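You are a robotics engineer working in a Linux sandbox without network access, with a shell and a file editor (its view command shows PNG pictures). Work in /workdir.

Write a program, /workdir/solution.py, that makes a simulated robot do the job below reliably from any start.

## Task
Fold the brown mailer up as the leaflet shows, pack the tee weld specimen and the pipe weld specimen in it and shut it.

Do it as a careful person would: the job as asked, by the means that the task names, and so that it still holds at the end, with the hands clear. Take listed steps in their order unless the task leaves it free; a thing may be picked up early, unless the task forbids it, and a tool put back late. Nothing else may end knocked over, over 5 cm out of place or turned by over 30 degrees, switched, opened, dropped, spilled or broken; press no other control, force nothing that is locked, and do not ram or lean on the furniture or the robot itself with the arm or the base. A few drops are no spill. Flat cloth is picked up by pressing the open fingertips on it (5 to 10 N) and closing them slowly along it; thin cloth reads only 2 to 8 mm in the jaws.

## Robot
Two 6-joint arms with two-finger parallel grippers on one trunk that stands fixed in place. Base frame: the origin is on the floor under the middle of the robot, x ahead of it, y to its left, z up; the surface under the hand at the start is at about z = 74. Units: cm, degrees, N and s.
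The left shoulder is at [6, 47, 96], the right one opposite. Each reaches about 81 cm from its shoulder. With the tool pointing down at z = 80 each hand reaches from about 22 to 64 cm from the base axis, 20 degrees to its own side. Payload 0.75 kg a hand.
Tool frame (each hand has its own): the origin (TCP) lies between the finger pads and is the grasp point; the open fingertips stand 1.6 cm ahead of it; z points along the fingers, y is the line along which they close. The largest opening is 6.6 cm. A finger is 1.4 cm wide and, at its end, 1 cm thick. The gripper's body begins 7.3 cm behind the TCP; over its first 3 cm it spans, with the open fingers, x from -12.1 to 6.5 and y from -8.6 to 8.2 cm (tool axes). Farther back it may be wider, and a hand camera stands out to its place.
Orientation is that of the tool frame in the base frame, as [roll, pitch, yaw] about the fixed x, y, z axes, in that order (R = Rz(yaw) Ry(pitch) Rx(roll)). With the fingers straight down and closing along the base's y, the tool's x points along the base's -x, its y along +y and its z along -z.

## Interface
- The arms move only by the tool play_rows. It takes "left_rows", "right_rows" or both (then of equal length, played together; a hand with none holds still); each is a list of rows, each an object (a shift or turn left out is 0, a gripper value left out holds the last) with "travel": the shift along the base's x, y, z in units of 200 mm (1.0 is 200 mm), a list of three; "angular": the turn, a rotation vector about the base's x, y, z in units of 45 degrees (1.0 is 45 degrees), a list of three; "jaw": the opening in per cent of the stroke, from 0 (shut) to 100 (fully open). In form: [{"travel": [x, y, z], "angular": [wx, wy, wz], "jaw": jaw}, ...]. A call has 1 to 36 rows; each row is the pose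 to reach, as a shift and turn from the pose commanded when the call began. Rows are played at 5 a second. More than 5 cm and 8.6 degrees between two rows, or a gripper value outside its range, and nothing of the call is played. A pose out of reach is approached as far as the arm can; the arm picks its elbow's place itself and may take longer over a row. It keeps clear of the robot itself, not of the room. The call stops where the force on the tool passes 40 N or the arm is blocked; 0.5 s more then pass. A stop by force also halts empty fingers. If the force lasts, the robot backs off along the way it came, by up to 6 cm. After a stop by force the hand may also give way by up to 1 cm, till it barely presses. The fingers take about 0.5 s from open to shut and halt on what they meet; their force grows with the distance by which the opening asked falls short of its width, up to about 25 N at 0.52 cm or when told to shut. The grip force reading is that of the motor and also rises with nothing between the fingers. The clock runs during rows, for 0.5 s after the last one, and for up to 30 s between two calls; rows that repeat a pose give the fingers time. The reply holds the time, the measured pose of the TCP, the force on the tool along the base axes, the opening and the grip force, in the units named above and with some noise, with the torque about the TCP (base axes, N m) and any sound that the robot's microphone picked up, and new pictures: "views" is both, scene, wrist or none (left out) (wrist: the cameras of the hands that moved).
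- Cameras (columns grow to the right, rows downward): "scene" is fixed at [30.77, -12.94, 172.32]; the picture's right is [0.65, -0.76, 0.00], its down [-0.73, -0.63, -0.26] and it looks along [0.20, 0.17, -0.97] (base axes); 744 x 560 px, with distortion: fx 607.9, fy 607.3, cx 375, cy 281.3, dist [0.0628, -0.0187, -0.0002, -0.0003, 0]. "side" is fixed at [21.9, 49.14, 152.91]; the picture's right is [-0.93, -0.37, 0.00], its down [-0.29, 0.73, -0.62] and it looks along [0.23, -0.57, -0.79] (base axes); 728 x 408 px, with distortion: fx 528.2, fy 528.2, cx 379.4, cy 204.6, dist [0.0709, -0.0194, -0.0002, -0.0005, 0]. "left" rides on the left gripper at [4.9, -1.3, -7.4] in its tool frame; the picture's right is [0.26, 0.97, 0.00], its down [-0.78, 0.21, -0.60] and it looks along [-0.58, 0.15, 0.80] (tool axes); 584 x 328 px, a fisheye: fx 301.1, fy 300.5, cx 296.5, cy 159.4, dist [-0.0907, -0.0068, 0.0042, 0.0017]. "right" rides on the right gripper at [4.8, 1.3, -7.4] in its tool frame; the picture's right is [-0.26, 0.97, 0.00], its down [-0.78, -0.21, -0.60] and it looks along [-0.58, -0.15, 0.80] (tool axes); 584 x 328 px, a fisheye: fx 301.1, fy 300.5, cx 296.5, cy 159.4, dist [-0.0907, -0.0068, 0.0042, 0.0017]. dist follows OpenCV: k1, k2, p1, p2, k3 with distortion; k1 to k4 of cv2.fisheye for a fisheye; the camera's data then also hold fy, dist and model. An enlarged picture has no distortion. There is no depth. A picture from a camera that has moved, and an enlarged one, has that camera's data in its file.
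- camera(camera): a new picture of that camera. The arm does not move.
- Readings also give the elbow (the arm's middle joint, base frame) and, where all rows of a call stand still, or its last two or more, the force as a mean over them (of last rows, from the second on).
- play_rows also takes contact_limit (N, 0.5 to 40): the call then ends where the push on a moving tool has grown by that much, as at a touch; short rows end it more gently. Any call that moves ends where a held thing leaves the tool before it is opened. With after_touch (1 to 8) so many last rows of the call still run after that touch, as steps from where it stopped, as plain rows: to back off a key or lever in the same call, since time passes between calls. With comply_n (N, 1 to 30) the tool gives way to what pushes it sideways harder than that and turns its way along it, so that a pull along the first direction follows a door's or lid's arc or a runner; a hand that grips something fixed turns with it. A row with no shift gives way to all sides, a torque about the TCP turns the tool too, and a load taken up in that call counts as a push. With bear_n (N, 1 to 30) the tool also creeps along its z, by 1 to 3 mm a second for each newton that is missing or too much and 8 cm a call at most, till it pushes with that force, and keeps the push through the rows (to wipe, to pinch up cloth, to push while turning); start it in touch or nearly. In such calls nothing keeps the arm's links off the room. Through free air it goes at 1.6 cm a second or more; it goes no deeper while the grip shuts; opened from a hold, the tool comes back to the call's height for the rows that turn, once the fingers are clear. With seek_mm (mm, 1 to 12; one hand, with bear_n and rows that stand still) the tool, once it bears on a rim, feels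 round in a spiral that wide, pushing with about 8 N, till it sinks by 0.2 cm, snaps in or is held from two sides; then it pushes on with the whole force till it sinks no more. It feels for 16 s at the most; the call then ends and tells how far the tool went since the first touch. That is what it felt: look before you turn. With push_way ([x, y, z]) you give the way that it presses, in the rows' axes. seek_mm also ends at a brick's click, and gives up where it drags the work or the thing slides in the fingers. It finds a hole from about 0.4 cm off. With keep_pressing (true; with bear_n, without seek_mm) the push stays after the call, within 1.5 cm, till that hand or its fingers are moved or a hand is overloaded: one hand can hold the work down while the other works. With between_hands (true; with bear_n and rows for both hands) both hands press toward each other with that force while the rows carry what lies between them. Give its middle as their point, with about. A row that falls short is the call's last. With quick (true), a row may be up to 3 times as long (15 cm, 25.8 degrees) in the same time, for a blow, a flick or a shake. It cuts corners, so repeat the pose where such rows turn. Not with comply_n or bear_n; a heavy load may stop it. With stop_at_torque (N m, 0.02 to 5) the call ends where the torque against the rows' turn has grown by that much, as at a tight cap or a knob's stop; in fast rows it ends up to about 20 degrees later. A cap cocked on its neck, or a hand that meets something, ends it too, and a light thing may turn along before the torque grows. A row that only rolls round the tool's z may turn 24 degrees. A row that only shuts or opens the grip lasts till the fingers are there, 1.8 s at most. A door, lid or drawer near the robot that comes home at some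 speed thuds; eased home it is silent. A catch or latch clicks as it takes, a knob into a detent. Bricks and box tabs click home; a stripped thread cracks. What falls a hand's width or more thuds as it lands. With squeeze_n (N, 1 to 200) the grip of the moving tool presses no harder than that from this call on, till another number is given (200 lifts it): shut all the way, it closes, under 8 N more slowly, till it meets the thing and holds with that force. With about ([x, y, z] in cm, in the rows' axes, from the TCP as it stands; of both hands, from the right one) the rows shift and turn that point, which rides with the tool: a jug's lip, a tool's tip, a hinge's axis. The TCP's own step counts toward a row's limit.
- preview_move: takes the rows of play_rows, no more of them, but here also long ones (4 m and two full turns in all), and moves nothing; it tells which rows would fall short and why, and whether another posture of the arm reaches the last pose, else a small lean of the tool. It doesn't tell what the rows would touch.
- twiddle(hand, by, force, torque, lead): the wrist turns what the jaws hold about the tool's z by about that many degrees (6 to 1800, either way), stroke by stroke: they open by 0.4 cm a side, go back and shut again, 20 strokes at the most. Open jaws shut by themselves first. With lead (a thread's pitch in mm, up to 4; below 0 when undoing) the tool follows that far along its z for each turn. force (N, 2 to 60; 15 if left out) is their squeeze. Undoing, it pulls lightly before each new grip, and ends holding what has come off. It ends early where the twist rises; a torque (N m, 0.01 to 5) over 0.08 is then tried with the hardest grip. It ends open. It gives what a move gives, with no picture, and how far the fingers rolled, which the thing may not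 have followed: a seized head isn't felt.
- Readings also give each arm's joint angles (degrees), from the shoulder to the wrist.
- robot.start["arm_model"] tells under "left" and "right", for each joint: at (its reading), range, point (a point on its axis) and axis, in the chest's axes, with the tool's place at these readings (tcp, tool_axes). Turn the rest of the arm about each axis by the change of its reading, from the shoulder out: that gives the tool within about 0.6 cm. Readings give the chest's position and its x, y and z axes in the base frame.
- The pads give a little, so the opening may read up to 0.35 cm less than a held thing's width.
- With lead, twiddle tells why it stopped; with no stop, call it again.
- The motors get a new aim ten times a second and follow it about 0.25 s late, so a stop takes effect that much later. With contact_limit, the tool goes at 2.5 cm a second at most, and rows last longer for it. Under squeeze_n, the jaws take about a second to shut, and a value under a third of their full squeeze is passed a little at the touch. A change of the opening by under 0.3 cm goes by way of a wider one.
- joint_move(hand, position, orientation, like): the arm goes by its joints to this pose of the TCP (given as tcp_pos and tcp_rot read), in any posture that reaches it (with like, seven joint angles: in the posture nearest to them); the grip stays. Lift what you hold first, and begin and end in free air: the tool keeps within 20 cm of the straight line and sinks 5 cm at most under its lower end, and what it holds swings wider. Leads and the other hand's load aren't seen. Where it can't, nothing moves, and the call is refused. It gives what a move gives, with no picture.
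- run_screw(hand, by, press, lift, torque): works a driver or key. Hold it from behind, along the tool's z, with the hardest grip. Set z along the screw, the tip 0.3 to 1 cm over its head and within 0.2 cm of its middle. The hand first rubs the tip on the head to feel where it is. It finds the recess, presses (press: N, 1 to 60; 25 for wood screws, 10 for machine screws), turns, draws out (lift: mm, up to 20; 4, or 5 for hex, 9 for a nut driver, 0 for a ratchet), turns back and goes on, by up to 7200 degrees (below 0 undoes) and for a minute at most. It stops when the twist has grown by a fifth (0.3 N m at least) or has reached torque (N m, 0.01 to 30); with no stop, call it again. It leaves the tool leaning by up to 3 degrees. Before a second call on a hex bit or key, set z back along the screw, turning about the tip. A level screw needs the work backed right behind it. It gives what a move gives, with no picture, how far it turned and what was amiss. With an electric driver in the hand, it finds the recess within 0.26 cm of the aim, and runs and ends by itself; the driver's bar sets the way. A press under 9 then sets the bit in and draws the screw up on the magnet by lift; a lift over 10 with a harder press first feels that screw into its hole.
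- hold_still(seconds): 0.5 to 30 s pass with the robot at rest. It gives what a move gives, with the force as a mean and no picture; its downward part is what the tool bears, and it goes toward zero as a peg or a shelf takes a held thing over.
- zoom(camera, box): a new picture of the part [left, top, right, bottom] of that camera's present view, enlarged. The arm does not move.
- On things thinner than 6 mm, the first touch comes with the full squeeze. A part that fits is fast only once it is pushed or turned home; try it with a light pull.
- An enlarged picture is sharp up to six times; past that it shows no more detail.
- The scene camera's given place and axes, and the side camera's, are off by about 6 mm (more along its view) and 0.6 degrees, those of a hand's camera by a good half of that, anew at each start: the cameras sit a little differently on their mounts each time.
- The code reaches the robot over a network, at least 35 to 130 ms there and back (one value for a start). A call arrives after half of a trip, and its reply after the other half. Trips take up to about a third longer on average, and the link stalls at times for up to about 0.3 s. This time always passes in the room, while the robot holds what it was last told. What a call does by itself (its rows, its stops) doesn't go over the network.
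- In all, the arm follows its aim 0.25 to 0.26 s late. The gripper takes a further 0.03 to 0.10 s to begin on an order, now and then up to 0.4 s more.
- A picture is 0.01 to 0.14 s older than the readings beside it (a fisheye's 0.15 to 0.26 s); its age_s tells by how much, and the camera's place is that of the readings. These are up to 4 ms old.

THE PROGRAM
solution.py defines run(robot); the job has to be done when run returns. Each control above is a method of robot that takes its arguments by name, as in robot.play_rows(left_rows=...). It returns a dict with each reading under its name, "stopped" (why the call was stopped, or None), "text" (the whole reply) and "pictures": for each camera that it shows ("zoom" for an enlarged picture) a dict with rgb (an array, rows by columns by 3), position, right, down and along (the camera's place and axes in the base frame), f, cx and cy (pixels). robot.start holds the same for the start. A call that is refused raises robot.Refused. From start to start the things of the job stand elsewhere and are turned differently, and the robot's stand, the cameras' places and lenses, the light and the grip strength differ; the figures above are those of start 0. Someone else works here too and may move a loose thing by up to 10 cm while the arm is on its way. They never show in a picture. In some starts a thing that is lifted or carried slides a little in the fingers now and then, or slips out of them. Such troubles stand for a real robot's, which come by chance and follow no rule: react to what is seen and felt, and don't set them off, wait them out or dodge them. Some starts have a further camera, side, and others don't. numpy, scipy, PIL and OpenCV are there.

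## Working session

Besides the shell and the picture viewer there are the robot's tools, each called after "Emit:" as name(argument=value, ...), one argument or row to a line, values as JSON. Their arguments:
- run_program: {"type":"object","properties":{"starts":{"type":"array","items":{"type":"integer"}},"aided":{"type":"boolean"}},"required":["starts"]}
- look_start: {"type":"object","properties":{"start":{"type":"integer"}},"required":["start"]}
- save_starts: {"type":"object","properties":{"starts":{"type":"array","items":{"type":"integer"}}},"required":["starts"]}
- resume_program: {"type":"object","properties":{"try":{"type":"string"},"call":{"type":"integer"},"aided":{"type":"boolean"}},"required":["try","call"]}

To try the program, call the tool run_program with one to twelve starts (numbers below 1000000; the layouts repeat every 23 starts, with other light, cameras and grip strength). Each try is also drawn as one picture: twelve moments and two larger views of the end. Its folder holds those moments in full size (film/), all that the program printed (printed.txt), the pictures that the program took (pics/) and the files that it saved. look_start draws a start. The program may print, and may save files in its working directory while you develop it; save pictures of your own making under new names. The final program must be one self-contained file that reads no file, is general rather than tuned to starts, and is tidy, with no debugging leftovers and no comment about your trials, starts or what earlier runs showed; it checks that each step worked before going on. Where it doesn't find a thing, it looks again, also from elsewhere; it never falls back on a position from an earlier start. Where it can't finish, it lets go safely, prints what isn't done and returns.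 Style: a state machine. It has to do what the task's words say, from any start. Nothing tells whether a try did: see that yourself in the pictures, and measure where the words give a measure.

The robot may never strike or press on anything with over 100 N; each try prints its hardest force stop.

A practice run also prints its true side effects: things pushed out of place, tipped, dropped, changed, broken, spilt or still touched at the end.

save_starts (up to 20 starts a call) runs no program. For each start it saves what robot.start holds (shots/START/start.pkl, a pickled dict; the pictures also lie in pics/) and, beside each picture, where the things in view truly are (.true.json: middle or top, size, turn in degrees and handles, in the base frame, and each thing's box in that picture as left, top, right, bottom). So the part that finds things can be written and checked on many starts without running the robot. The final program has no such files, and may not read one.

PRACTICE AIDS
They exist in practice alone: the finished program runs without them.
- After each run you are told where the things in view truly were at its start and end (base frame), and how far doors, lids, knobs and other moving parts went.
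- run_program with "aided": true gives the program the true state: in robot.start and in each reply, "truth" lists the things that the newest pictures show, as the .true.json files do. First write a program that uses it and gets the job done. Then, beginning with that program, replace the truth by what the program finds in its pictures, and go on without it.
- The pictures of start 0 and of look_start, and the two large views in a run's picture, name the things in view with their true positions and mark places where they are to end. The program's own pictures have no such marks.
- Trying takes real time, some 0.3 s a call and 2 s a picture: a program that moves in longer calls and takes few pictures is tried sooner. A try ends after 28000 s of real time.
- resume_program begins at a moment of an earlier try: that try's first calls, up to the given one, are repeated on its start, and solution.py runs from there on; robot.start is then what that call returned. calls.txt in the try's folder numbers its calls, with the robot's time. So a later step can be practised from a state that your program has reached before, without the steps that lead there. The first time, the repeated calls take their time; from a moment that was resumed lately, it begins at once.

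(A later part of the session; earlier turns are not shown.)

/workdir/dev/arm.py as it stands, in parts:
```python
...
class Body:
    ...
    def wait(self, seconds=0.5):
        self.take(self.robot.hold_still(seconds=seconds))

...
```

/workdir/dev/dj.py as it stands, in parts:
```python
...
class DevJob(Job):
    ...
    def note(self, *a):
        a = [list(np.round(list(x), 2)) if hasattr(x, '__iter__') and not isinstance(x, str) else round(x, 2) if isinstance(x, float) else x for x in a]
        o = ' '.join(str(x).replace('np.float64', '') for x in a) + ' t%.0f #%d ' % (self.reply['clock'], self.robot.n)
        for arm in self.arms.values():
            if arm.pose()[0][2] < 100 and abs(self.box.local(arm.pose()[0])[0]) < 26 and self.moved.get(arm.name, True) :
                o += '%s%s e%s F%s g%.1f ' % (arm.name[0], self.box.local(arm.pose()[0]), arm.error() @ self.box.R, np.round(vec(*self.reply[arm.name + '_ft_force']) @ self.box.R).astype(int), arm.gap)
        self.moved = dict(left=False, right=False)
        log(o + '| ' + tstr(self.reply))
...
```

```bash
cd /workdir; cat dev/task.py dev/task2.py dev/dj.py dev/mk.py
```

```text
# ---------------------------------------------------------------- the job

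OPEN = STROKE
CALIBRATION = ((0, 0, 0, 27), (-45, 10, -50, 24), (-80, 25, -90, 22), (-165, 15, -70, 24), (-110, 0, 0, 22),
               (70, 15, -70, 24), (0, 35, -90, 22), (0, 20, -10, 20), (20, 0, 0, 18), (-30, 40, -120, 20))


def clearance(R, jaw):
    """How far the lowest corner of the fingers lies under their middle."""
    return abs(R[2, 1]) * (1.0 + jaw / 2) + abs(R[2, 0]) * 0.7


def against(point, normal, R, jaw=0.0):
    """The pose in which the fingers' end touches a face at a point."""
    n = np.abs(normal @ R)
    return point + normal * (0.7 * n[0] + (1.0 + jaw / 2) * n[1] + CARD / 2), R, jaw


def span(a, b, step=8):
    return np.linspace(a, b, 1 + max(1, int(np.ceil(abs(b - a) / step))))[1:]


class Job(Body):
    """Places and azimuths are given in the box frame for the right side; s = -1 mirrors them."""

    def __init__(self, robot):
        super().__init__(robot)
        self.box = None

    def hand(self, s):
        return self.right if s > 0 else self.left

    def at(self, s, x, y, z):
        return self.box.world(s * x, y, z)

    def facing(self, s, spin, tilt=0.0, toward=0.0):
        return self.box.R @ (tool(spin, tilt, toward) if s > 0 else tool(180 - spin, tilt, 180 - toward))

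    def park_pose(self, arm):
        return vec(30, 38 * arm.side, 92), tool(0), OPEN

    def on(self, name, s, x, y, **angles):
        """A point of a panel, given on the flat blank, and the normal of the panel's outer face."""
        R, t = placements({**self.box.angles, **angles})[name]
        return self.box.world(R @ vec(s * x, y, 0) + t), -self.box.R @ R[:, 2]

    def bent(self, name, most):
        """Notes where a crease is expected to spring back to."""
        self.box.angles[name] = 0.56 * (most - 10)

    # ------------------------------------------------------------ finding and calibrating

    def survey(self):
        for arm in self.arms.values():
            self.jump(arm, *self.park_pose(arm)[:2])
        self.box, share = find_blank(colours(View(self.picture('scene'))))
        if share < 0.4:
            raise Trouble('the flat mailer was not found')

    def calibrate(self):
        shots = []
        for arm in (self.left, self.right):
            s, count = arm.side, 0
            for spin, tilt, toward, height in CALIBRATION:
                R = tool(spin * s, tilt, toward * s)
                sight = R @ unit((-0.58, 0.15 * s, 0.8))
                tip = self.box.world(-4 * s, 3, 0) - sight * height / max(-sight[2], 0.6) - R @ vec(4.9, 0, -9)
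                tip[0], tip[2] = np.clip(tip[0], 28, 42), max(tip[2], TABLE + 8)
                while arm.solve(tip, R, HOME, 5) is None and tip[1] * s < 40:
                    tip[1] += 2 * s
                self.go(arm, (tip, R))
                self.wait(0.7)
                shot = Shot(arm, self.picture(arm.name))
                if shot.measure(self.box, search=True):
                    shots.append(shot)
                    count += 1
            self.go(arm, self.park_pose(arm))
            if count < 6:
                raise Trouble('the %s hand saw too little of the mailer' % arm.name)
        fit_arms([self.left, self.right], [(self.box, shots)])

    # ------------------------------------------------------------ touching

    def press(self, spots, depth=0.65, level=CARD):
        """Sets hands down on the card or the table. spots: arm -> (point on the table, R, jaw)."""
        def pose(arm, height):
            point, R, jaw = spots[arm]
            give = 1.3 * min(height, 0) * R[:, 2] * (1, 1, 0)
            return point + give + (level + clearance(R, jaw) + height) * Z, R, jaw
        self.move({arm: [pose(arm, 3), pose(arm, 0.8)] for arm in spots})
        self.settle(*spots)
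        self.move({arm: [pose(arm, -depth)] for arm in spots}, speed=2.5, hold=1)
        return {arm: arm.pose()[0][2] - pose(arm, 0)[0][2] for arm in spots}

    def rise(self, *arms, by=4.0):
        self.move({arm: [(arm.aim[0] + by * Z, None, None)] for arm in arms}, speed=8)

    def drag(self, goal, grips):
        """Slides the mailer to goal with both hands pressing on it. grips: arm -> (x, y) in the box frame."""
        start = self.box
        turn = wrap(goal.yaw - start.yaw)
        stages = [Box(start.x + f * (goal.x - start.x), start.y + f * (goal.y - start.y), start.yaw + f * turn)
                  for f in np.linspace(0, 1, 2 + int(abs(turn) / 8))]
        paths = {}
        for arm, spot in grips.items():
            for tilt in (0, 12, 24, 36, None):
                if tilt is None:
                    raise Trouble('the %s hand cannot follow the mailer' % arm.name)
                R = tool(0, tilt, -55 * arm.side)
                path = [(b.world(*spot, 0), R, 0.0) for b in stages]
                if all(arm.solve(p, R, HOME, 8) is not None for p, _, _ in path):
                    break
            paths[arm] = path
        self.move({arm: [(path[0][0] + 10 * Z, *path[0][1:])] for arm, path in paths.items()})
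        felt = self.press({arm: path[0] for arm, path in paths.items()})
        self.note('drag pressed', felt.values())
        self.move({arm: [(vec(p[0], p[1], arm.aim[0][2]), R, jaw) for p, R, jaw in path[1:]]
                   for arm, path in paths.items()}, speed=5, hold=2)
        self.note('dragged')
        self.box = Box(goal.x, goal.y, goal.yaw, start.angles)
        self.rise(*grips, by=10)

    def peel(self, arm, holder, hinge, out, width, R, to, preload=1.5):
        """Raises a flap that lies flat: a finger presses on its edge and takes it along by friction."""
        felt = self.press({arm: (hinge + (width + 1.45) * out, R, 0.0)}, depth=0.5, level=0)[arm]
        ground = np.clip(felt, -0.3, 0.3) + clearance(R, 0)
        self.note('peel touched', felt)
        edge = hinge + (width + 1.0 - preload) * out
        self.move({arm: [(vec(*edge[:2], arm.aim[0][2]), None, None)], holder: [(holder.aim[0] + 0.5 * out, None, None)]}, speed=5)
        self.note('peel pushed')
        for k in range(3):
            self.creep(arm, 0.35 * Z, 5)
            self.note('creep')
        for a in span(5, to, 15):
            height = width * sind(min(a, 62)) - np.interp(a, (62, 90), (0, 0.6))
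            self.go(arm, (hinge + (width * cosd(a) + 1.0 - preload) * out + (height + ground) * Z,), speed=4)
            self.note('peel', a)

    # ------------------------------------------------------------ steps

    def square_up(self):
        goal = Box(min(self.box.x, 34.0), 0, -90)
        self.drag(goal, {self.left: (-14, 0), self.right: (14, 0)})
        self.look()

    def lift_wing(self):
        hold = self.facing(1, 135, 25, 45)
        R = self.facing(1, 90, 21, 72)
        self.move({self.left: [(self.at(1, -6, 16.7, 6), hold, 0)], self.right: [(self.at(1, 15, 16.7, 6), R, 0)]})
        self.note('holder', self.press({self.left: (self.at(1, -6, 16.7, 0), hold, 0)}).values())
        self.peel(self.right, self.left, self.at(1, WING_X, 16.7, 0), self.box.R @ X, 4.94, R, 75)
        self.go(self.right, (self.at(1, 14, 16.7, 5.5),), (self.at(1, 14, 16.7, 9),), speed=8)
        self.rise(self.left)
        self.box.angles['wingR'] = 35
        self.look()

    def holding(self, name, s, x, y, jaw, **angles):
        """The pose of fingers that hold a side flap from its free edge, the overhang toward the lid."""
        R = self.box.R @ placements({**self.box.angles, **angles})[name][0]
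        return self.on(name, s, x, y, **angles)[0], R @ np.array([-Y, s * Z, -s * X]).T, jaw

    def lift_lid(self, most=108):
        hold = self.facing(-1, 40, 26, 105)
        spot = self.at(1, -6.5, -3.2, 0)

        def pose(back, wing, jaw, out=0.0):
            tip, R, _ = self.holding('wingR', 1, WING_X + 2.9, 16.8 + back / 400, jaw, back=back, wingR=wing)
            return tip + out * (self.box.R @ X), R, jaw
        start = pose(0, 52, 4.0, 3.0)
        self.move({self.left: [(spot + 8 * Z, hold, 0)], self.right: [(start[0] + 7 * Z, *start[1:])]})
        self.note('holder', self.press({self.left: (spot, hold, 0)}).values())
        self.go(self.right, (start[0] + 0.5 * Z,))
        self.settle(self.right)
        self.go(self.right, pose(0, 52, 4.0, 2.0), pose(0, 52, 4.0), pose(0, 52, 0), speed=5, hold=2, squeeze_n=10)
        self.note('wing gripped')
        for a, b in ((0, 15), (15, 40), (40, 70), (70, most)):
            self.go(self.right, *[pose(c, np.interp(c, (8, 75), (52, -14)), 0) for c in span(a, b, 5)], speed=12)
            self.box.angles.update(back=b, wingR=np.interp(b, (8, 75), (52, -14)))
            self.note('lid', b)
        self.go(self.right, *[pose(c, -3, 0) for c in span(most, 58)], speed=12)
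        self.bent('back', most)
        self.box.angles['wingR'] = 0
        self.go(self.right, pose(57, -3, 3.0), pose(57, -3, 3.0, 6), squeeze_n=200)
        self.note('let go')
        self.rise(self.left, by=8)
        self.look()

    def hold_flap(self, s):
        """Presses a side flap on the table with open fingers."""
        arm, R, spot = self.hand(s), self.facing(s, 0, 18, 180), self.at(s, 18.2, 0, 0)
        self.go(arm, (spot + 8 * Z, R, OPEN))
        self.note('holder', self.press({arm: (spot, R, OPEN)}).values())

    def fold_back(self, most=163):
        self.hold_flap(-1)

        def pose(back, off=0.0):
            R = self.facing(1, 180, np.interp(back, (70, 110, 150), (80, 60, 30)), 180)
            point, normal = self.on('lid', 1, 5.0, HALF_Y + np.interp(back, (90, 150), (15.0, 13.5)), back=back, lid=0)
            return against(point + off * normal, normal, R)
        now = 44
        start = pose(now, 2.5)
        outside = start[0] + self.box.R @ vec(12, 0, 0)
        self.go(self.right, (outside + 3 * Z, start[1], 0), (outside,), start)
        for a, b in ((now, 80), (80, 110), (110, 140), (140, most)):
            self.go(self.right, *[pose(c) for c in span(a, b)], speed=10)
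            self.box.angles['back'] = b
            self.note('back', b)
        self.go(self.right, *[pose(c) for c in span(most, 75)], speed=12)
        self.bent('back', most)
        self.go(self.right, (self.right.aim[0] + self.box.R @ vec(12, 0, 0),))
        self.note('let go')
        self.rise(self.left, by=8)
        self.look()

    def shift_out(self):
        self.drag(Box(41, 0, -90), {self.left: (-17, 0), self.right: (17, 0)})
        self.look()

    def hold_floor(self, s, x, y, spin, tilt, toward, jaw=0.0):
        arm, R, spot = self.hand(s), self.facing(s, spin, tilt, toward), self.at(s, x, y, 0)
        self.go(arm, (self.at(s, 20, y, 12), R, jaw), (spot + 6 * Z,))
        self.note('holder', self.press({arm: (spot, R, jaw)}).values())

    def lift_front(self, most=46):
        """One finger pins the floor behind the crease, the other clamps the wall's edge, and the hand rolls over."""
        R0, across = self.facing(1, 0, 20, 180), self.box.R @ X
        middle = self.at(1, 4, -HALF_Y - 3.2, 0)
        self.go(self.right, (self.at(1, 22, -6, 14), R0, OPEN), (middle + 6 * Z,))
        self.note('pinch down', self.press({self.right: (middle, R0, OPEN)}, depth=0.6).values())
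        sunk = self.right.aim[0] - self.right.pose()[0]
        self.go(self.right, (None, None, 0.0), hold=3, squeeze_n=9)
        self.note('pinched')
        heel = self.at(1, 4, -HALF_Y + 1.0, 0)
        tip = self.right.pose()[0] - heel

        def pose(roll):
            turn = rot(-across, roll)
            R = turn @ R0
            return heel + turn @ tip + 0.6 * (1.3 * -R[:, 2] * (1, 1, 0) - Z), R, 0.0
        for a, b in ((0, 4), (4, 12), (12, 28), (28, most)):
            self.go(self.right, *[pose(c) for c in span(a, b, 2)], speed=6)
            self.box.angles['front'] = b * 1.17
            self.note('roll', b)
        self.go(self.right, (self.right.aim[0] + 1.0 * Z, None, OPEN), squeeze_n=200)
        self.go(self.right, (self.right.aim[0] + 6 * Z,))
        self.bent('front', 1.17 * most)
        self.look()

    def fold_front(self, most=137, dwell=30):
        self.hold_floor(-1, 0.5, 2.2, 0, 25, 180, 2.0)

        def pose(front, off=0.0):
            R = self.facing(1, np.interp(front, (70, 110), (55, 10)), np.interp(front, (70, 100), (24, 20)), np.interp(front, (70, 110, 140), (110, 150, 160)))
            point, normal = self.on('front', 1, 3.5, -HALF_Y - 4.7, front=front)
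            return against(point + off * normal, normal, R)

        def under(front, out=0.0):
            R = self.facing(1, 70, np.interp(front, (35, 70), (32, 24)), 100)
            edge, normal = self.on('front', 1, 3.5, -HALF_Y - WALL, front=front)
            away = unit(np.cross(self.box.R @ X, R[:, 2]))
            tip = against(edge + 1.5 * R[:, 2], away * np.sign(away @ normal), R)[0] - out * (self.box.R @ Y)
            return vec(tip[0], tip[1], max(tip[2], TABLE + clearance(R, 0) + 0.2)), R, 0.0
        now = self.box.angles['front']
        start = under(now, 1.5)
        self.go(self.right, (self.at(1, 22, -8, 14), start[1], 0), (start[0] + 6 * Z,), (start[0] + 0.4 * Z,))
        self.settle(self.right)
        self.go(self.right, start, under(now), speed=5)
        self.note('under')
        for a, b in ((now, 45), (45, 70)):
            self.go(self.right, *[under(c) for c in span(a, b)], speed=6)
            self.box.angles['front'] = b
            self.note('front', b)
        for a, b in ((70, 100), (100, 120), (120, most)):
            self.go(self.right, *[pose(c) for c in span(a, b)], speed=8)
            self.box.angles['front'] = b
            self.note('front', b)
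        self.go(self.right, pose(most + 8), speed=8)
        self.note('front more')
        self.wait(dwell)
        self.note('waited')
        self.go(self.right, *[pose(c) for c in span(most, 65)], speed=12)
        self.bent('front', most)
        self.note('let go')
        self.rise(self.right, by=6)
        self.go(self.left, (self.left.aim[0] - 12 * self.left.aim[1][:, 2],))
        self.look()
        for k in range(2):
            self.wait(30)
            self.note('later')


import os
TAG = ['']; LATEST = {}
class DevJob(Job):
    nlook = 0
    def note(self, *a):
        a = [list(np.round(list(x), 2)) if hasattr(x, '__iter__') and not isinstance(x, str) else round(x, 2) if isinstance(x, float) else x for x in a]
        o = ' '.join(str(x).replace('np.float64', '') for x in a) + ' t%.0f #%d ' % (self.reply['clock'], self.robot.n)
        for arm in self.arms.values():
            if arm.pose()[0][2] < 100 and abs(self.box.local(arm.pose()[0])[0]) < 26 and self.moved.get(arm.name, True) :
                o += '%s%s e%s F%s g%.1f ' % (arm.name[0], self.box.local(arm.pose()[0]), arm.error() @ self.box.R, np.round(vec(*self.reply[arm.name + '_ft_force']) @ self.box.R).astype(int), arm.gap)
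        self.moved = dict(left=False, right=False)
        log(o + '| ' + tstr(self.reply))
    moved = {}
    def play(self, steps, **k):
        for a in steps: self.moved[a.name] = True
        if 'MOCK' in globals() and self.box: MOCK.boxes[MOCK.n + 1] = self.box.copy()
        return super().play(steps, **k)
    def true_box(self, reply):
        t = LATEST
        if 'MOCK' in globals(): MOCK.box = self.box.copy(); return
        g = self.gauge
        p = g[0] @ vec(*t['box'][:3]) + g[1]
        self.box.x, self.box.y, self.box.yaw = p[0], p[1], t['box'][3] + g[2]
        for k in NAMES:
            if k in t: self.box.angles[k] = t[k]
    def calibrate(self):
        super().calibrate()
        t = truth(self.seen)['box']; d = self.box.yaw - t[3]; D = rot(Z, d)
        self.gauge = (D, self.box.origin - D @ vec(t[0], t[1], 74), d)
        log('cal', [(a.offset, a.mount) for a in self.arms.values()], self.box.origin, self.box.yaw, t)
    def look_pose(self, s):
        return self.at(s, 22, -4.5, 19), self.facing(s, 160, 25, 160), OPEN
    def look(self):
        if 'MOCK' in globals(): MOCK.box = self.box.copy()
        self.move({self.hand(s): [self.look_pose(s)] for s in (1, -1)})
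        self.wait(0.7)
        rec = dict(expect=self.box.copy().__dict__, views=[], truth={})
        for arm in self.arms.values():
            sh = Shot(arm, self.picture(arm.name)); sh.view.light = sh.view.brown = None
            rec['views'].append(sh.view.__dict__); rec['truth'].update(truth(self.seen)); self.true_box(self.seen)
        v = View(self.robot.start['pictures']['scene']) if 'scene' in self.robot.start['pictures'] else self.scene0
        self.scene0 = v
        c = v.project(self.box.world(0, 3, 4)); r = 30 * v.f[0] / np.linalg.norm(self.box.origin - v.position)
        z = self.robot.zoom(camera='scene', box=[int(max(0, c[0] - r)), int(max(0, c[1] - r)), int(min(v.w, c[0] + r)), int(min(v.h, c[1] + r))])
        rec['views'].append(View(z['pictures']['zoom']).__dict__); rec['truth'].update(truth(z)); self.true_box(z)
        rec['box'] = self.box.copy().__dict__; rec['latest'] = dict(LATEST)
        pickle.dump(rec, open('look%03d.pkl' % self.robot.n, 'wb'))
        log('LOOK #%d' % self.robot.n, rec['truth'].get('box'), ' '.join('%s=%.0f' % (k, v) for k, v in self.box.angles.items() if abs(v) > 1.5))
    def save(self, name):
        d = {k: v for k, v in self.__dict__.items() if k not in ('robot', 'reply', 'seen', 'arms', 'left', 'right', 'box')}
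        pickle.dump((self.robot.n, {k: (v.__dict__, 'View') if isinstance(v, View) else v for k, v in d.items()}, {h: a.__dict__ for h, a in self.arms.items()}, self.box and self.box.__dict__), open('state_%s.pkl' % name, 'wb'))
        log('== done', name, 'call', self.robot.n, 't', self.reply['clock'])

class Counter:
    def __init__(self, robot): self.r = robot; self.n = 0; self.start = robot.start; self.Refused = robot.Refused
    def __getattr__(self, k):
        def f(**a):
            out = getattr(self.r, k)(**a); self.n += 1; LATEST.update(truth(out))
            if out.get('stopped') or 'out of reach' in out.get('text', ''): log('!! #%d' % self.n, out.get('stopped'), [l for l in out['text'].split('\n') if 'reach' in l])
            return out
        return f

def run(robot):
    robot = Counter(robot)
    try:
        if RESUME:
            import base64, zlib
            n, d, arms, box = pickle.loads(zlib.decompress(base64.b64decode(RESUME)))
            job = DevJob.__new__(DevJob); job.robot = robot; robot.n = n; job.arms = {}
            for k, v in d.items():
                if isinstance(v, tuple) and len(v) == 2 and isinstance(v[1], str) and v[1] == 'View': o = View.__new__(View); o.__dict__ = v[0]; v = o
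                setattr(job, k, v)
            for h in HANDS: job.arms[h] = Arm.__new__(Arm); job.arms[h].__dict__ = arms[h]
            job.left, job.right = job.arms['left'], job.arms['right']
            job.box = Box(0, 0, 0); job.box.__dict__ = box; job.reply = dict(clock=0)
            if 'MOCK' in globals():
                for h, a in job.arms.items(): MOCK.cmd[h] = a.order; MOCK.q[h] = a.q; MOCK.n = n; MOCK.jaw[h] = a.jaw; a.offset = a.offset * 0; a.aim_q = a.solve(*a.aim); MOCK.q[h] = a.aim_q; MOCK.cmd[h] = a.order = a.aim
        else:
            job = DevJob(robot)
        for step in STEPS:
            TAG[0] = step
            eval('job.' + step + ('' if '(' in step else '()')); job.save(step.replace('(', '_').replace(')', '').replace(',', '_'))
    except Exception:
        log(traceback.format_exc()[-900:])
"""mk.py [RUNDIR:STATE] step... -> solution.py (dev build)"""
import sys,glob,pickle,base64,zlib,ast,os
os.chdir('/workdir'); a=sys.argv[1:]; res=''
if ':' in a[0]:
    r,st=a.pop(0).split(':'); d=sorted(glob.glob(f'runs/{r}*'))[0]; D=pickle.load(open(f'{d}/state_{st}.pkl','rb'))
    def strip(x):
        if isinstance(x,dict): return {k:(None if k in('rgb','light','brown') else strip(v)) for k,v in x.items()}
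        if isinstance(x,tuple): return tuple(strip(v) for v in x)
        return x
    D=strip(D); res=base64.b64encode(zlib.compress(pickle.dumps(D))).decode(); print('resume',os.path.basename(d),'call',D[0])
parts=[p for p in 'geo arm see cali fit items task task2 task3 dbg dj'.split() if os.path.exists(f'dev/{p}.py')]
s=''.join(open(f'dev/{p}.py').read() for p in parts)+f'\nRESUME={res!r}\nSTEPS={a!r}\n'; ast.parse(s); open('solution.py','w').write(s)
```

```bash
cd /workdir; cat dev/see.py dev/cali.py dev/dbg.py dev/mock.py dev/clear.py dev/grip.py dev/l.sh dev/mont.py dev/reach.py
```

```text
# ---------------------------------------------------------------- seeing the flat blank

def colours(view):
    """Adds to a view how brown and how bright each pixel is, the table being white."""
    image = cv2.GaussianBlur(view.rgb.astype(np.float32), (0, 0), 0.7)
    small = image[::4, ::4].reshape(-1, 3)
    small = small[(small.max(1) < 252) & (small.min(1) > 20)]
    blue = small[:, 2]
    white = np.median(small[blue >= np.percentile(blue, 88)], 0)
    image = image / white
    view.light = image.mean(2)
    view.brown = (image[..., 0] - image[..., 2]) / (image[..., 0] + image[..., 2] + 0.25)
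    card = view.brown[view.brown > 0.1]
    view.brown /= np.median(card) if len(card) > 300 else 0.22
    return view


class Box:
    """The mailer's place on the table and the angle of each crease."""

    def __init__(self, x, y, yaw, angles=None):
        self.x, self.y, self.yaw = x, y, yaw
        self.angles = dict.fromkeys(NAMES[1:], 0.0) if angles is None else dict(angles)

    def copy(self):
        return Box(self.x, self.y, self.yaw, self.angles)

    @property
    def R(self):
        return rot(Z, self.yaw)

    @property
    def origin(self):
        return vec(self.x, self.y, TABLE)

    def world(self, *p):
        return self.origin + np.asarray(p[0] if len(p) == 1 else p, float) @ self.R.T

    def local(self, p):
        return (p - self.origin) @ self.R


def table_grid(step, x=(0, 90), y=(-60, 60)):
    xs, ys = np.arange(*x, step), np.arange(*y, step)
    return np.stack(np.broadcast_arrays(xs[:, None], ys[None], TABLE), -1)


def find_blank(view, yaws=range(-180, 180, 3)):
    """The flat blank's best place in a view, and the share of it that was seen."""
    step, half = 0.6, 48
    grid = table_grid(step, (-10, 95), (-65, 65))
    pixels = view.project(grid)
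    seen = view.inside(pixels) & ((grid - view.position) @ view.axes[:, 2] > 1)
    card = (seen & (sample(view.brown, pixels) > 0.55)).astype(np.float32)
    table = (seen & (card == 0) & (sample(view.light, pixels) > 0.55)).astype(np.float32)
    best = (-np.inf, None)
    for yaw in yaws:
        shape = np.zeros((2 * half + 1,) * 2, np.uint8)
        for panel in PANELS.values():
            corners = np.array(panel[3]) @ rot(Z, yaw)[:2, :2].T / step + half
            cv2.fillPoly(shape, [np.round(corners[:, ::-1] * 8).astype(np.int32)], 1, shift=3)
        ring = (cv2.dilate(shape, np.ones((7, 7), np.uint8)) - shape).astype(np.float32)
        shape = shape.astype(np.float32)
        score = (cv2.matchTemplate(card, shape - ring, cv2.TM_CCORR) - cv2.matchTemplate(table, shape, cv2.TM_CCORR))
        i, j = np.unravel_index(score.argmax(), score.shape)
        best = max(best, (score[i, j] / shape.sum(), (*grid[i + half, j + half, :2], yaw)))
    return Box(*best[1]), best[0]


RIM = flat_rim(0.45)


def image_normals(view, points, tangents, outward):
    pixels = view.project(points)
    t = view.project(points + 0.1 * tangents) - pixels
    n = np.c_[t[:, 1], -t[:, 0]] / np.maximum(np.linalg.norm(t, axis=1), 1e-6)[:, None]
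    flip = ((view.project(points + 0.1 * outward) - pixels) * n).sum(1) < 0
    return pixels, np.where(flip[:, None], -n, n)


def find_rim(view, pixels, normals, reach):
    """Along each normal, the step from card to table: its distance and whether it is clear."""
    s = np.arange(-reach - 4, reach + 4.01, 0.5)
    line = pixels[:, None] + s[None, :, None] * normals[:, None]
    brown = sample(view.brown, line)
    card = np.clip(brown, 0, 1)
    table = np.clip((sample(view.light, line) - 0.4) / 0.2, 0, 1) * (1 - card)

    def mean(a, lo, hi):
        c = np.cumsum(np.pad(a, ((0, 0), (1, 0))), 1)
        i = np.arange(8, len(s) - 8)
        return (c[:, i + hi] - c[:, i + lo]) / (hi - lo)

    clear = np.minimum(mean(card, -8, -3), mean(table, 3, 8))
    score = clear + 0.5 * (mean(card, -3, 0) - mean(card, 1, 4)) - 0.1 * np.abs(s[8:-8]) / reach
    i = score.argmax(1)
    window = np.take_along_axis(brown, (i + 8)[:, None] + np.arange(-5, 6), 1)
    share = np.clip((window - window[:, -1:]) / np.maximum(window[:, :1] - window[:, -1:], 1e-3), 0, 1)
    ok = (clear[np.arange(len(i)), i] > 0.55) & view.inside(pixels, 5)
    return s[8:-8][i] + 0.5 * (share.sum(1) - 5.5), ok


def pixel_slopes(view, points, normals):
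    """Pixels along each normal per cm that the point moves along x, y and z."""
    here = view.project(points)
    return np.stack([((view.project(points + 0.01 * e) - here) * normals).sum(1) * 100 for e in EYE], 1)


def locate_camera(view, box, reaches=(24, 16, 10, 6, 4, 3, 3)):
    """Moves the view's camera so that the flat blank fits; returns what that tells (information matrix)."""
    points, outward = box.world(RIM[0] + 0.1 * Z), RIM[1] @ box.R.T
    tangents = np.cross(Z, outward)
    for reach in reaches:
        pixels, normals = image_normals(view, points, tangents, outward)
        distance, ok = find_rim(view, pixels, normals, reach)
        if ok.sum() < 50:
            return None
        slopes = pixel_slopes(view, points[ok], normals[ok])
        J = -np.c_[slopes, np.cross(points[ok] - view.position, slopes)]
        span = np.linalg.norm(view.position - box.origin)
        damping = np.diag([1, 1, 1, span ** 2, span ** 2, span ** 2]) * (reach / span) ** 2
        step, scale = np.zeros(6), max(0.5, reach / 4)
        for _ in range(6):
            w = 1 / (1 + ((distance[ok] - J @ step) / scale) ** 2)
            information = J.T @ (w[:, None] * J)
            step = np.linalg.solve(information + damping, J.T @ (w * distance[ok]))
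        view.position, view.axes = view.position + step[:3], rot_of(step[3:]) @ view.axes
    view.misfit = np.median(np.abs(distance[ok] - J @ step))
    view.count = ok.sum()
    return information / 2.0 ** 2 if view.misfit < 0.6 else None


# ---------------------------------------------------------------- calibration of the arms on the flat blank


def tool(spin, tilt=0.0, toward=0.0):
    """Tool axes: the gripper's overhang points to the azimuth spin, the fingers lean by tilt toward an azimuth."""
    return rot(vec(sind(toward), -cosd(toward), 0), tilt) @ rot(Z, spin) @ DOWN


class Shot:
    """A hand camera's picture together with the arm's readings."""

    def __init__(self, arm, picture):
        self.arm, self.q, self.R = arm, arm.q.copy(), arm.read[1]
        self.view = colours(View(picture))
        self.read = (self.view.position.copy(), self.view.axes.copy())
        self.view.position, self.view.axes = self.camera(arm.offset, arm.mount)

    def camera(self, offset, mount):
        D, t = self.arm.correction(self.q, offset)
        position = self.read[0] + self.R @ mount[:3]
        return D @ position + t, D @ rot_of(self.R @ np.radians(mount[3:])) @ self.read[1]

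    def measure(self, box, search):
        """Finds where the camera truly was against the flat blank."""
        view = self.view
        if search:
            seen, share = find_blank(view, box.yaw + np.arange(-9, 10, 3))
            if share < 0.15 or np.linalg.norm(seen.origin - box.origin) > 9:
                return False
            D = box.R @ seen.R.T
            view.position, view.axes = box.origin + D @ (view.position - seen.origin), D @ view.axes
        information = locate_camera(view, box)
        if information is None:
            return False
        _, _, axes, points = self.arm.chain(self.q)
        play = np.r_[np.cross(axes, view.position - points).T, axes.T] * np.radians([.08, .08, .1, .2, .2, .25])
        spread = np.linalg.inv(information + 1e-3 * np.eye(6)) + play @ play.T
        self.whiten = np.linalg.inv(np.linalg.cholesky(spread))
        self.against = (box.local(view.position), box.R.T @ view.axes)
        return True

    def misfit(self, offset, mount, box):
        position, axes = self.camera(offset, mount)
        return self.whiten @ np.r_[box.world(self.against[0]) - position, rotvec(box.R @ self.against[1] @ axes.T)]


def fit_arms(arms, groups):
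    """Fits joint offsets, camera mounts and the blank's places to the shots. groups: [(box, shots)]."""
    spread = np.array(([1.0, 1.5, 1.5, 2.0, 2.5, 2.5] + [0.3] * 3 + [0.3] * 3) * 2 + [5, 5, 5] * len(groups))
    start = np.concatenate([np.r_[a.offset, a.mount] for a in arms] + [[b.x, b.y, b.yaw] for b, _ in groups])
    prior = np.r_[np.zeros(24), start[24:]]

    def residuals(x):
        out = [(x - prior) / spread]
        for g, (_, shots) in enumerate(groups):
            box = Box(*x[24 + 3 * g:27 + 3 * g])
            for shot in shots:
                i = 12 * arms.index(shot.arm)
                r = shot.misfit(x[i:i + 6], x[i + 6:i + 12], box)
                out.append(r / (1 + r @ r / 25) ** 0.25)
        return np.concatenate(out)

    fit = least_squares(residuals, start, x_scale=spread, ftol=1e-4, max_nfev=25)
    for i, arm in enumerate(arms):
        arm.offset, arm.mount = fit.x[12 * i:12 * i + 6], fit.x[12 * i + 6:12 * i + 12]
        arm.aim = arm.chain(arm.aim_q)[:2]
    for g, (box, _) in enumerate(groups):
        box.x, box.y, box.yaw = fit.x[24 + 3 * g:27 + 3 * g]
    return fit


import pickle, traceback
np.set_printoptions(precision=2, suppress=True, linewidth=190)
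LOG = open('log.txt', 'w')
_print = print
def log(*a):
    LOG.write(' '.join(str(x) for x in a) + '\n'); LOG.flush()
SHORT = {'front wall': 'front', 'back wall': 'back', 'lid': 'lid', 'tuck flap': 'tuck'}
for _n, _s in (('right', 'R'), ('left', 'L')):
    SHORT.update({_n + ' front ear': 'fear' + _s, _n + ' back ear': 'bear' + _s, _n + ' lid wing': 'wing' + _s,
                  _n + ' outer wall': 'outer' + _s, _n + ' wall top': 'top' + _s, _n + ' inner wall': 'inner' + _s})
def truth(reply):
    out = {}
    for t in reply.get('truth', []):
        n = t['name'].replace('brown mailer', '').strip()
        if t['name'] == 'brown mailer': out['box'] = (*t['centre'], t['yaw'], t['tilt'])
        elif n in SHORT and 'now' in t: out[SHORT[n]] = t['now']
        elif 'specimen' in n: out[n.split()[0]] = (*t['centre'], t['yaw'], t['tilt'])
    return out
def tstr(reply):
    t = truth(reply)
    return str(t.get('box')) + ' ' + ' '.join('%s=%.0f' % (k, t[k]) for k in NAMES if k in t and abs(t[k]) > 1.5)
"""Kinematic stand-in: python3 dev/mock.py START  (runs solution.py in w/mock)"""
import sys,os,pickle,json,copy
os.makedirs('/workdir/w/mock',exist_ok=True); os.chdir('/workdir/w/mock')
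G={'__name__':'sol'}; exec(compile(open('/workdir/solution.py').read(),'solution.py','exec'),G); globals().update({k:v for k,v in G.items() if not k.startswith('__')})
class Refused(Exception): pass
class Mock:
    Refused=Refused
    def __init__(s,st):
        s.start=pickle.load(open(f'/workdir/shots/{st}/start.pkl','rb')); s.t=0; s.n=0; s.np=0
        s.things=json.load(open(f'/workdir/shots/{st}/pics/000_scene.true.json'))['things']; s.start['truth']=s.things
        t=[t for t in s.things if t['name']=='brown mailer'][0]; s.box=Box(*t['centre'][:2],t['yaw'])
        s.a={h:Arm(h,s.start) for h in HANDS}; s.cmd={h:a.read for h,a in s.a.items()}; s.q={h:a.q.copy() for h,a in s.a.items()}; s.jaw={h:6.6 for h in HANDS}
        s.mount={}
        for h,a in s.a.items():
            v=View(s.start['pictures'][h]); p,R=a.read; s.mount[h]=((v.position-p)@R,R.T@v.axes)
        s.trace=[]; s.boxes={}
    def reply(s,text=''):
        r=dict(stopped=None,text=text,clock=s.t,pictures={},truth=s.things); s.n+=1
        for h,a in s.a.items():
            p,R=a.chain(s.q[h])[:2]; p[2]=max(p[2],74.0+1.0*abs(R[2,1])*(1+s.jaw[h]/2)+0.7*abs(R[2,0]))
            r.update({h+'_tcp_pos':list(p-1.6*R[:,2]),h+'_tcp_rot':list(Rotation.from_matrix(R).as_euler('xyz',degrees=True)),h+'_joint angles':list(np.insert(s.q[h],2,0)),h+'_finger_gap':s.jaw[h],h+'_ft_force':[0,0,0],h+'_gripper_force':0})
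        return r
    def joint_move(s,hand,position,orientation,like=None):
        R=from_euler(orientation); p=vec(*position)+1.6*R[:,2]; q=s.a[hand].solve(p,R,vec(*like)[JOINTS],0)
        assert q is not None; s.q[hand]=q; s.cmd[hand]=(p,R); s.t+=2; return s.reply()
    def play_rows(s,left_rows=None,right_rows=None,views=None,**k):
        json.dumps([left_rows,right_rows,k]); out={}
        for h,rows in (('left',left_rows),('right',right_rows)):
            if rows is None: continue
            assert 1<=len(rows)<=36; p0,R0=s.cmd[h]; p0=p0-1.6*R0[:,2]; pl,Rl=p0,R0; out[h]=[]
            for r in rows:
                p=p0+20*vec(*r['travel']); R=rot_of(np.radians(45*vec(*r['angular'])))@R0
                assert np.linalg.norm(p-pl)<=5 and np.degrees(np.linalg.norm(rotvec(R@Rl.T)))<=8.6,'row too long'; pl,Rl=p,R
                q=s.a[h].solve(p+1.6*R[:,2],R,s.q[h],0); assert q is not None,('reach',h,p); s.q[h]=q; s.jaw[h]=r['jaw']*.066; s.cmd[h]=(p+1.6*R[:,2],R); out[h].append((*s.cmd[h],s.jaw[h],q))
        assert len({len(v) for v in out.values()})==1
        n=len(next(iter(out.values())))
        for i in range(n): s.trace.append({h:out[h][i] if h in out else (*s.cmd[h],s.jaw[h],s.q[h]) for h in HANDS}|{'tag':G.get('TAG',[''])[0],'call':s.n+1})
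        s.t+=0.5+0.2*n; r=s.reply()
        if views in('wrist','both'): r['pictures']={h:s.pic(h) for h in out}
        return r
    def hold_still(s,seconds): s.t+=seconds; return s.reply()
    def pic(s,cam,box=None):
        p=dict(s.start['pictures'][cam]); s.np+=1
        if cam in HANDS:
            t,R=s.a[cam].chain(s.q[cam])[:2]; ax=R@s.mount[cam][1]; p.update(position=t+R@s.mount[cam][0],right=ax[:,0],down=ax[:,1],along=ax[:,2])
        if box is not None:
            k=744/(box[2]-box[0]); p=dict(p,f=p['f']*k,fy=None,cx=(p['cx']-box[0])*k,cy=(p['cy']-box[1])*k,dist=None,model=None,rgb=np.zeros((int((box[3]-box[1])*k),744,3),np.uint8))
        v=View(p); im=np.full_like(p['rgb'],200); pl=placements(s.box.angles)
        for n in NAMES:
            P=s.box.world(edge_points(PANELS[n][3],0.1)[0]@pl[n][0].T+pl[n][1]); cv2.fillPoly(im,[np.round(np.clip(v.project(P),-3e3,3e3)*16).astype(np.int32)],(190,150,100),cv2.LINE_AA,4)
        p['rgb']=im; return p
    def camera(s,camera): s.n+=1; return dict(pictures={camera:s.pic(camera)},text='',truth=s.things)
    def zoom(s,camera,box): s.n+=1; return dict(pictures={'zoom':s.pic(camera,box)},text='',truth=s.things)
G['Arm'].order_for=lambda self,q,way: self.chain(q-self.offset)[:2]
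m=Mock(int(sys.argv[1])); G['MOCK']=m; G['run'](m); print('calls',m.n,'pictures',m.np,'time',round(m.t))
if os.path.exists('/workdir/dev/clear.py'): exec(open('/workdir/dev/clear.py').read())
exec(open('/workdir/dev/grip.py').read())
from scipy.spatial import ConvexHull
from functools import lru_cache
@lru_cache(None)
def hulls(jaw,side):
    o={}
    for n,B in gripper_boxes(jaw,side).items():
        H=ConvexHull(B); pts=np.concatenate([B]+[B[i]+(B[j]-B[i])*np.linspace(0,1,6)[1:-1,None] for i in range(len(B)) for j in range(i)])
        o[n]=(np.unique(H.equations.round(4),axis=0),pts,B)
    return o
PP={}
for n in NAMES:
    g=np.stack(np.meshgrid(np.arange(-22,22,.7),np.arange(-12,27,.7),[0]),-1).reshape(-1,3); PP[n]=np.r_[g[within(PANELS[n][3],g)],edge_points(PANELS[n][3],.4)[0]]
best={}; calls={}
for r in m.trace: calls.setdefault(r['call'],[]).append(r)
for c,rows in calls.items():
    if rows[0]['tag'] in('survey','calibrate') or c not in m.boxes: continue
    b0=m.boxes[c]; b1=m.boxes.get(min([k for k in m.boxes if k>c],default=c))
    for i,r in enumerate(rows):
        f=(i+1)/len(rows); b=Box(b0.x+f*(b1.x-b0.x),b0.y+f*(b1.y-b0.y),b0.yaw+f*(b1.yaw-b0.yaw),{k:b0.angles[k]+f*(b1.angles[k]-b0.angles[k]) for k in b0.angles}); pl=placements(b.angles)
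        W={n:b.world(PP[n]@pl[n][0].T+pl[n][1]) for n in NAMES}; W={n:p for n,p in W.items() if p[:,2].max()>74.5}
        def rep(h,part,what,d,lim):
            k=(r['tag'],h[0],part.rstrip('+-1'),what)
            if d<lim and (k not in best or d<best[k][0]): best[k]=(d,c,f)
        for h in HANDS:
            rep(h,'q5','',r[h][3][4],22); rep(h,'q2lim','',70-r[h][3][1],5); tip,R,jaw=r[h][:3]; sd=1 if h=='left' else -1; Hs=hulls(round(jaw,1),sd)
            for part,(E,pts,B) in Hs.items():
                w=tip+B@R.T
                if part[:3]!='tip': rep(h,part,'table',w[:,2].min()-74,1.0)
                rep(h,part,'trunk',np.maximum(w[:,0]-16,w[:,2]-83).min(),2)
                for n,P in W.items(): rep(h,part,n,(((P-tip)@R)@E[:,:3].T+E[:,3]).max(1).min(),0.0 if part[:3]=='tip' else 0.6)
                if h=='left' and np.linalg.norm(tip-r['right'][0])<32:
                    t2,R2,j2=r['right'][:3]
                    for p2,(E2,pts2,_) in hulls(round(j2,1),-1).items(): rep(h,part,'r.'+p2.rstrip('+-1'),(((t2+pts2@R2.T-tip)@R)@E[:,:3].T+E[:,3]).max(1).min(),2.0)
last=None
for k,(d,c,f) in sorted(best.items(),key=lambda t:t[1][1:]):
    if k[0]!=last: print('\n'+k[0],end=': '); last=k[0]
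    print('%s.%s/%s %.1f#%d(%.1f)'%(*k[1:],d,c,f),end='; ')
print()
def gripper_boxes(jaw, side):
    """tool frame, origin at the tip: list of 8-corner hexahedra"""
    def hexa(z0, x0, y0, z1, x1=None, y1=None):
        x1 = x1 or x0; y1 = y1 or y0
        return np.array([(x, y, z) for z, xs, ys in ((z0, x0, y0), (z1, x1, y1)) for x in xs for y in ys], float)
    out = {}
    for s in (1, -1):
        out['tip%+d' % s] = hexa(0, (-.7, .7), (s * jaw / 2, s * (jaw / 2 + 1.0)), -3.2, (-.9, .9), (s * jaw / 2, s * (jaw / 2 + 1.2)))
        out['root%+d' % s] = hexa(-3.2, (-.9, .9), (s * jaw / 2, s * (jaw / 2 + 1.2)), -8.9, (-2.8, 2.8), (s * jaw / 2, s * (jaw / 2 + 3.2)))
    out['rail'] = np.array([(x, y, z) for z in (-8.9, -11.5) for x, y in ((2.3, 8.6), (3.6, 2.5), (3.6, -2.5), (2.3, -8.6), (-2.3, 8.6), (-3.6, 2.5), (-3.6, -2.5), (-2.3, -8.6))])
    out['fish'] = hexa(-8.9, (3, 6.5), (-1.3 * side - 1.3, -1.3 * side + 1.3), -11.5)
    out['bulky'] = hexa(-8.9, (-12.1, -6), (-2.4, 2.4), -15)
    out['motor'] = hexa(-11.5, (-3.3, 3.3), (-3.3, 3.3), -22)
    return out
#!/bin/bash
d=$(ls -d /workdir/runs/${1:-*}* | tail -1); echo $d; cut -c1-${2:-210} $d/log.txt
import sys,glob,cv2,numpy as np,os
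# mont.py RUN cols width names...
def rd(run):
    ds=sorted(glob.glob('/workdir/runs/*'))
    return ds[int(run)] if run.startswith('-') else [d for d in ds if int(os.path.basename(d).split('_')[0])==int(run)][0]
d=rd(sys.argv[1]); cols=int(sys.argv[2]); W=int(sys.argv[3])
fs=[f for n in sys.argv[4:] for f in sorted(glob.glob(f'{d}/{n}.png')+glob.glob(f'{d}/{n}.jpg'))]
ims=[]
for f in fs:
    im=cv2.imread(f); im=cv2.resize(im,(W,int(im.shape[0]*W/im.shape[1])),interpolation=cv2.INTER_AREA)
    cv2.putText(im,os.path.basename(f)[:-4],(4,16),0,0.55,(0,0,255),2); ims.append(im)
rows=[]
for i in range(0,len(ims),cols):
    r=ims[i:i+cols]; Hh=max(x.shape[0] for x in r)
    r=[np.pad(x,((0,Hh-x.shape[0]),(0,0),(0,0))) for x in r]
    r+= [np.zeros_like(r[0])]*(cols-len(r)); rows.append(np.hstack(r))
cv2.imwrite('/workdir/w/a.png',np.vstack(rows)); print(d,len(fs))
import pickle,sys
for p in 'geo arm see cali'.split(): exec(open(f'/workdir/dev/{p}.py').read())
S=pickle.load(open('/workdir/shots/0/start.pkl','rb')); A=Arm('right',S)
def spins(bx,p,tilt,toward):
    b=Box(bx,0,-90); ok=[]
    for sp in range(-50,310,10):
        q=A.solve(b.world(*p),b.R@tool(sp,tilt,toward),HOME,6)
        if q is not None and sp>=-60 and sp<300: ok.append((sp,q))
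    return [s for s,_ in ok], (np.round(ok[len(ok)//2][1]) if ok else None)
if __name__=='__main__':
    print(A.low,A.high)
    for a in sys.argv[1:]:
        bx,x,y,z,t,tw=eval(a); s,q=spins(bx,(x,y,z),t,tw); print(a,(s[0],s[-1],len(s)) if s else None,q)
```

View /workdir/start0/pics/000_scene.png

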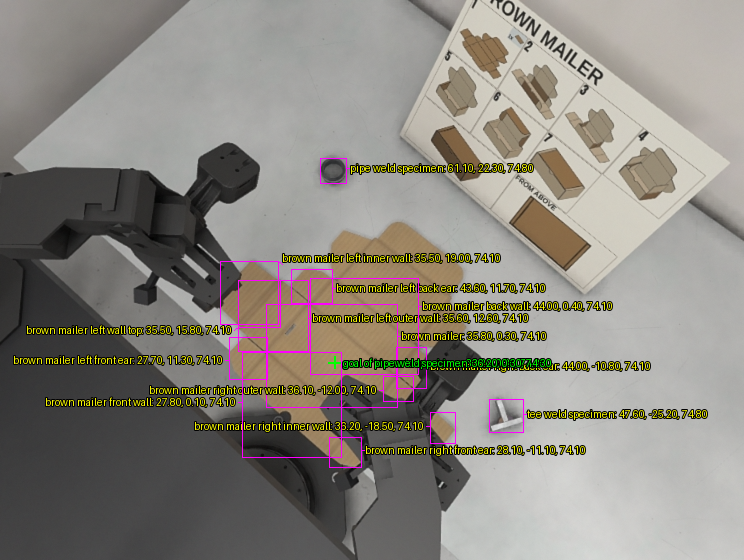

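```bash
cd /workdir; ls runs; cat runs/026*/log.txt; ls runs/026*/film; ls w
```

```text
003_start18
004_start12
005_start20
006_start0
007_start0
008_start0
009_start0
010_start0
011_start0
012_start0
013_start0
014_start0
014_start14
014_start23
015_start1
015_start13
015_start14
015_start19
015_start22
015_start8
016_start1
016_start14
016_start19
016_start8
017_start14
018_start14
019_start14
020_start14
021_start14
022_start14
023_start14
024_start14
025_start14
026_start14
== done box.angles.update_back=40 call 131 t 0
pinch down [(-0.06)] t218 #138 l[-22.76  -3.74  19.04] e[-0.   -0.01  0.04] F[ 4  4 -1] g6.5 r[ 3.92 -8.2   0.33] e[-0.35  0.14  0.54] F[ 0  0 12] g6.5 | (40.0, -0.1, 74.2, -89.0, 0) back=40
pinched t229 #139 r[ 3.9 -8.   0.3] e[-0.37  0.34  0.51] F[-1 -1  9] g5.7 | (39.9, -0.1, 74.2, -89.0, 0) back=40
roll 4 t230 #140 r[ 3.84 -7.5   0.57] e[-0.32  0.42  0.6 ] F[ 4 -3  8] g4.3 | (39.8, 0.0, 74.2, -90.0, 0) back=40
roll 12 t232 #141 r[ 4.06 -7.31  0.75] e[-0.11  0.39  0.26] F[ 2 -1  6] g2.0 | (39.2, -0.2, 74.1, -90.0, 0) back=40 wingR=4
roll 28 t234 #142 r[ 4.29 -7.15  1.4 ] e[ 0.13 -0.08 -0.08] F[  9 -10   3] g0.0 | (38.8, -0.2, 74.1, -91.0, 0) back=40 wingR=4
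roll 46 t237 #143 r[ 4.3  -6.18  2.24] e[ 0.13 -0.09 -0.15] F[ 11 -13   6] g0.0 | (38.8, -0.2, 74.1, -91.0, 0) back=40 wingR=4
LOOK #150 (39.7, 0.1, 74.1, -90.0, 0) back=39 wingR=4
== done lift_front call 150 t 246.6
holder [(0.14)] t262 #157 l[-0.53  2.34  0.59] e[0.33 0.14 0.79] F[ 0  0 11] g2.0 r[22.33 -4.05 19.2 ] e[-0.04 -0.04  0.2 ] F[-2  4  0] g6.6 | (39.9, 0.0, 74.1, -90.0, 0) back=39 wingR=4
!! #158 None ["right hand out of reach, approached as far as the arm can: row 24 (row 24: the arm would meet the robot's body; short by 0.4 cm and 0.0 degrees)"]
^^^
  File "<string>", line 1, in <module>
  File "solution.py", line 928, in fold_front
    self.go(self.right, (self.at(1, 22, -8, 14), start[1], 0), (start[0] + 6 * Z,), (start[0] + 0.4 * Z,))
    ~~~~~~~^^^^^^^^^^^^^^^^^^^^^^^^^^^^^^^^^^^^^^^^^^^^^^^^^^^^^^^^^^^^^^^^^^^^^^^^^^^^^^^^^^^^^^^^^^^^^^^
  File "solution.py", line 432, in go
    return self.move({arm: [tuple(p) + (None,) * (3 - len(p)) for p in path]}, **options)
           ~~~~~~~~~^^^^^^^^^^^^^^^^^^^^^^^^^^^^^^^^^^^^^^^^^^^^^^^^^^^^^^^^^^^^^^^^^^^^^
  File "solution.py", line 398, in move
    return self.play(steps, **options)
           ~~~~~~~~~^^^^^^^^^^^^^^^^^^
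  File "solution.py", line 994, in play
    return super().play(steps, **k)
           ~~~~~~~~~~~~^^^^^^^^^^^^
  File "solution.py", line 428, in play
    raise Trouble(reply['stopped'] or 'a pose was out of reach')
<run_path>.Trouble: a pose was out of reach

00_203s.png
01_203s.png
02_214s.png
03_214s.png
04_229s.png
05_229s.png
06_245s.png
07_245s.png
08_259s.png
09_259s.png
10_267s.png
11_267s.png
a.png
cal.pkl
m0.png
m1.png
mock
rect.png
```

```bash
cd /workdir; cut -c1-220 runs/025*/log.txt; cat >> dev/task2.py <<'EOF'

    def watch(self, n=6, dt=30):
        for k in range(n):
            self.wait(dt)
            self.note('later')
EOF
python3 dev/mk.py 025:test_back "watch(8)"
```

```text
holder [(0.15)] t233 #143 l[-18.17   0.07   0.51] e[0.29 0.07 0.8 ] F[-3 -2 21] g6.6 r[21.71 -3.53 19.06] e[-0.04 -0.11  0.06] F[-4  6 -1] g6.4 | (35.1, -0.6, 74.2, -88.0, 0) back=65 lid=14
held t242 #145 r[ 4.99 -4.54 11.48] e[-0.01  0.31  0.14] F[-7  8 -6] g0.0 | (35.2, -0.6, 74.2, -88.0, 0) lid=18 wingR=4
push 140 t249 #147 l[-5.42  2.14  4.  ] e[0.08 0.34 0.42] F[10 12 -2] g0.0 | (34.9, -0.5, 74.1, -88.0, 0) back=135 lid=15 wingR=4
push 150 t250 #148 l[-5.44  1.97  3.84] e[0.06 0.79 1.02] F[ 8 11  2] g0.0 | (34.9, -0.5, 74.1, -88.0, 0) back=137 lid=15 wingR=4 bearL=-2
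push 160 t251 #149 l[-5.45  1.79  3.59] e[0.05 1.05 1.55] F[5 8 7] g0.0 | (34.9, -0.5, 74.1, -88.0, 0) back=140 lid=15 wingR=4 bearL=-6
push 170 t252 #150 l[-5.37  1.78  3.35] e[0.13 1.31 2.13] F[ 4  7 13] g0.0 | (34.9, -0.5, 74.1, -88.0, 0) back=142 lid=15 wingR=4 bearL=-11
waited t267 #151 | (34.9, -0.5, 74.1, -88.0, 0) back=145 lid=15 wingR=4 bearL=-20
let go t274 #154 l[-22.02   4.11  12.11] e[-0.02  0.11  0.11] F[ 4  9 -3] g0.0 r[21.12 13.5  13.61] e[ 0.12  0.05 -0.15] F[-1  3 -6] g0.0 | (34.6, -0.7, 74.1, -88.0, 0) lid=15 bearR=-8 wingR=4 bearL=-8
LOOK #159 (34.6, -0.7, 74.1, -88.0, 0) back=88 lid=15 bearR=-8 wingR=4 bearL=-8
== done test_back call 159 t 279.7
resume 025_start14 call 159
```

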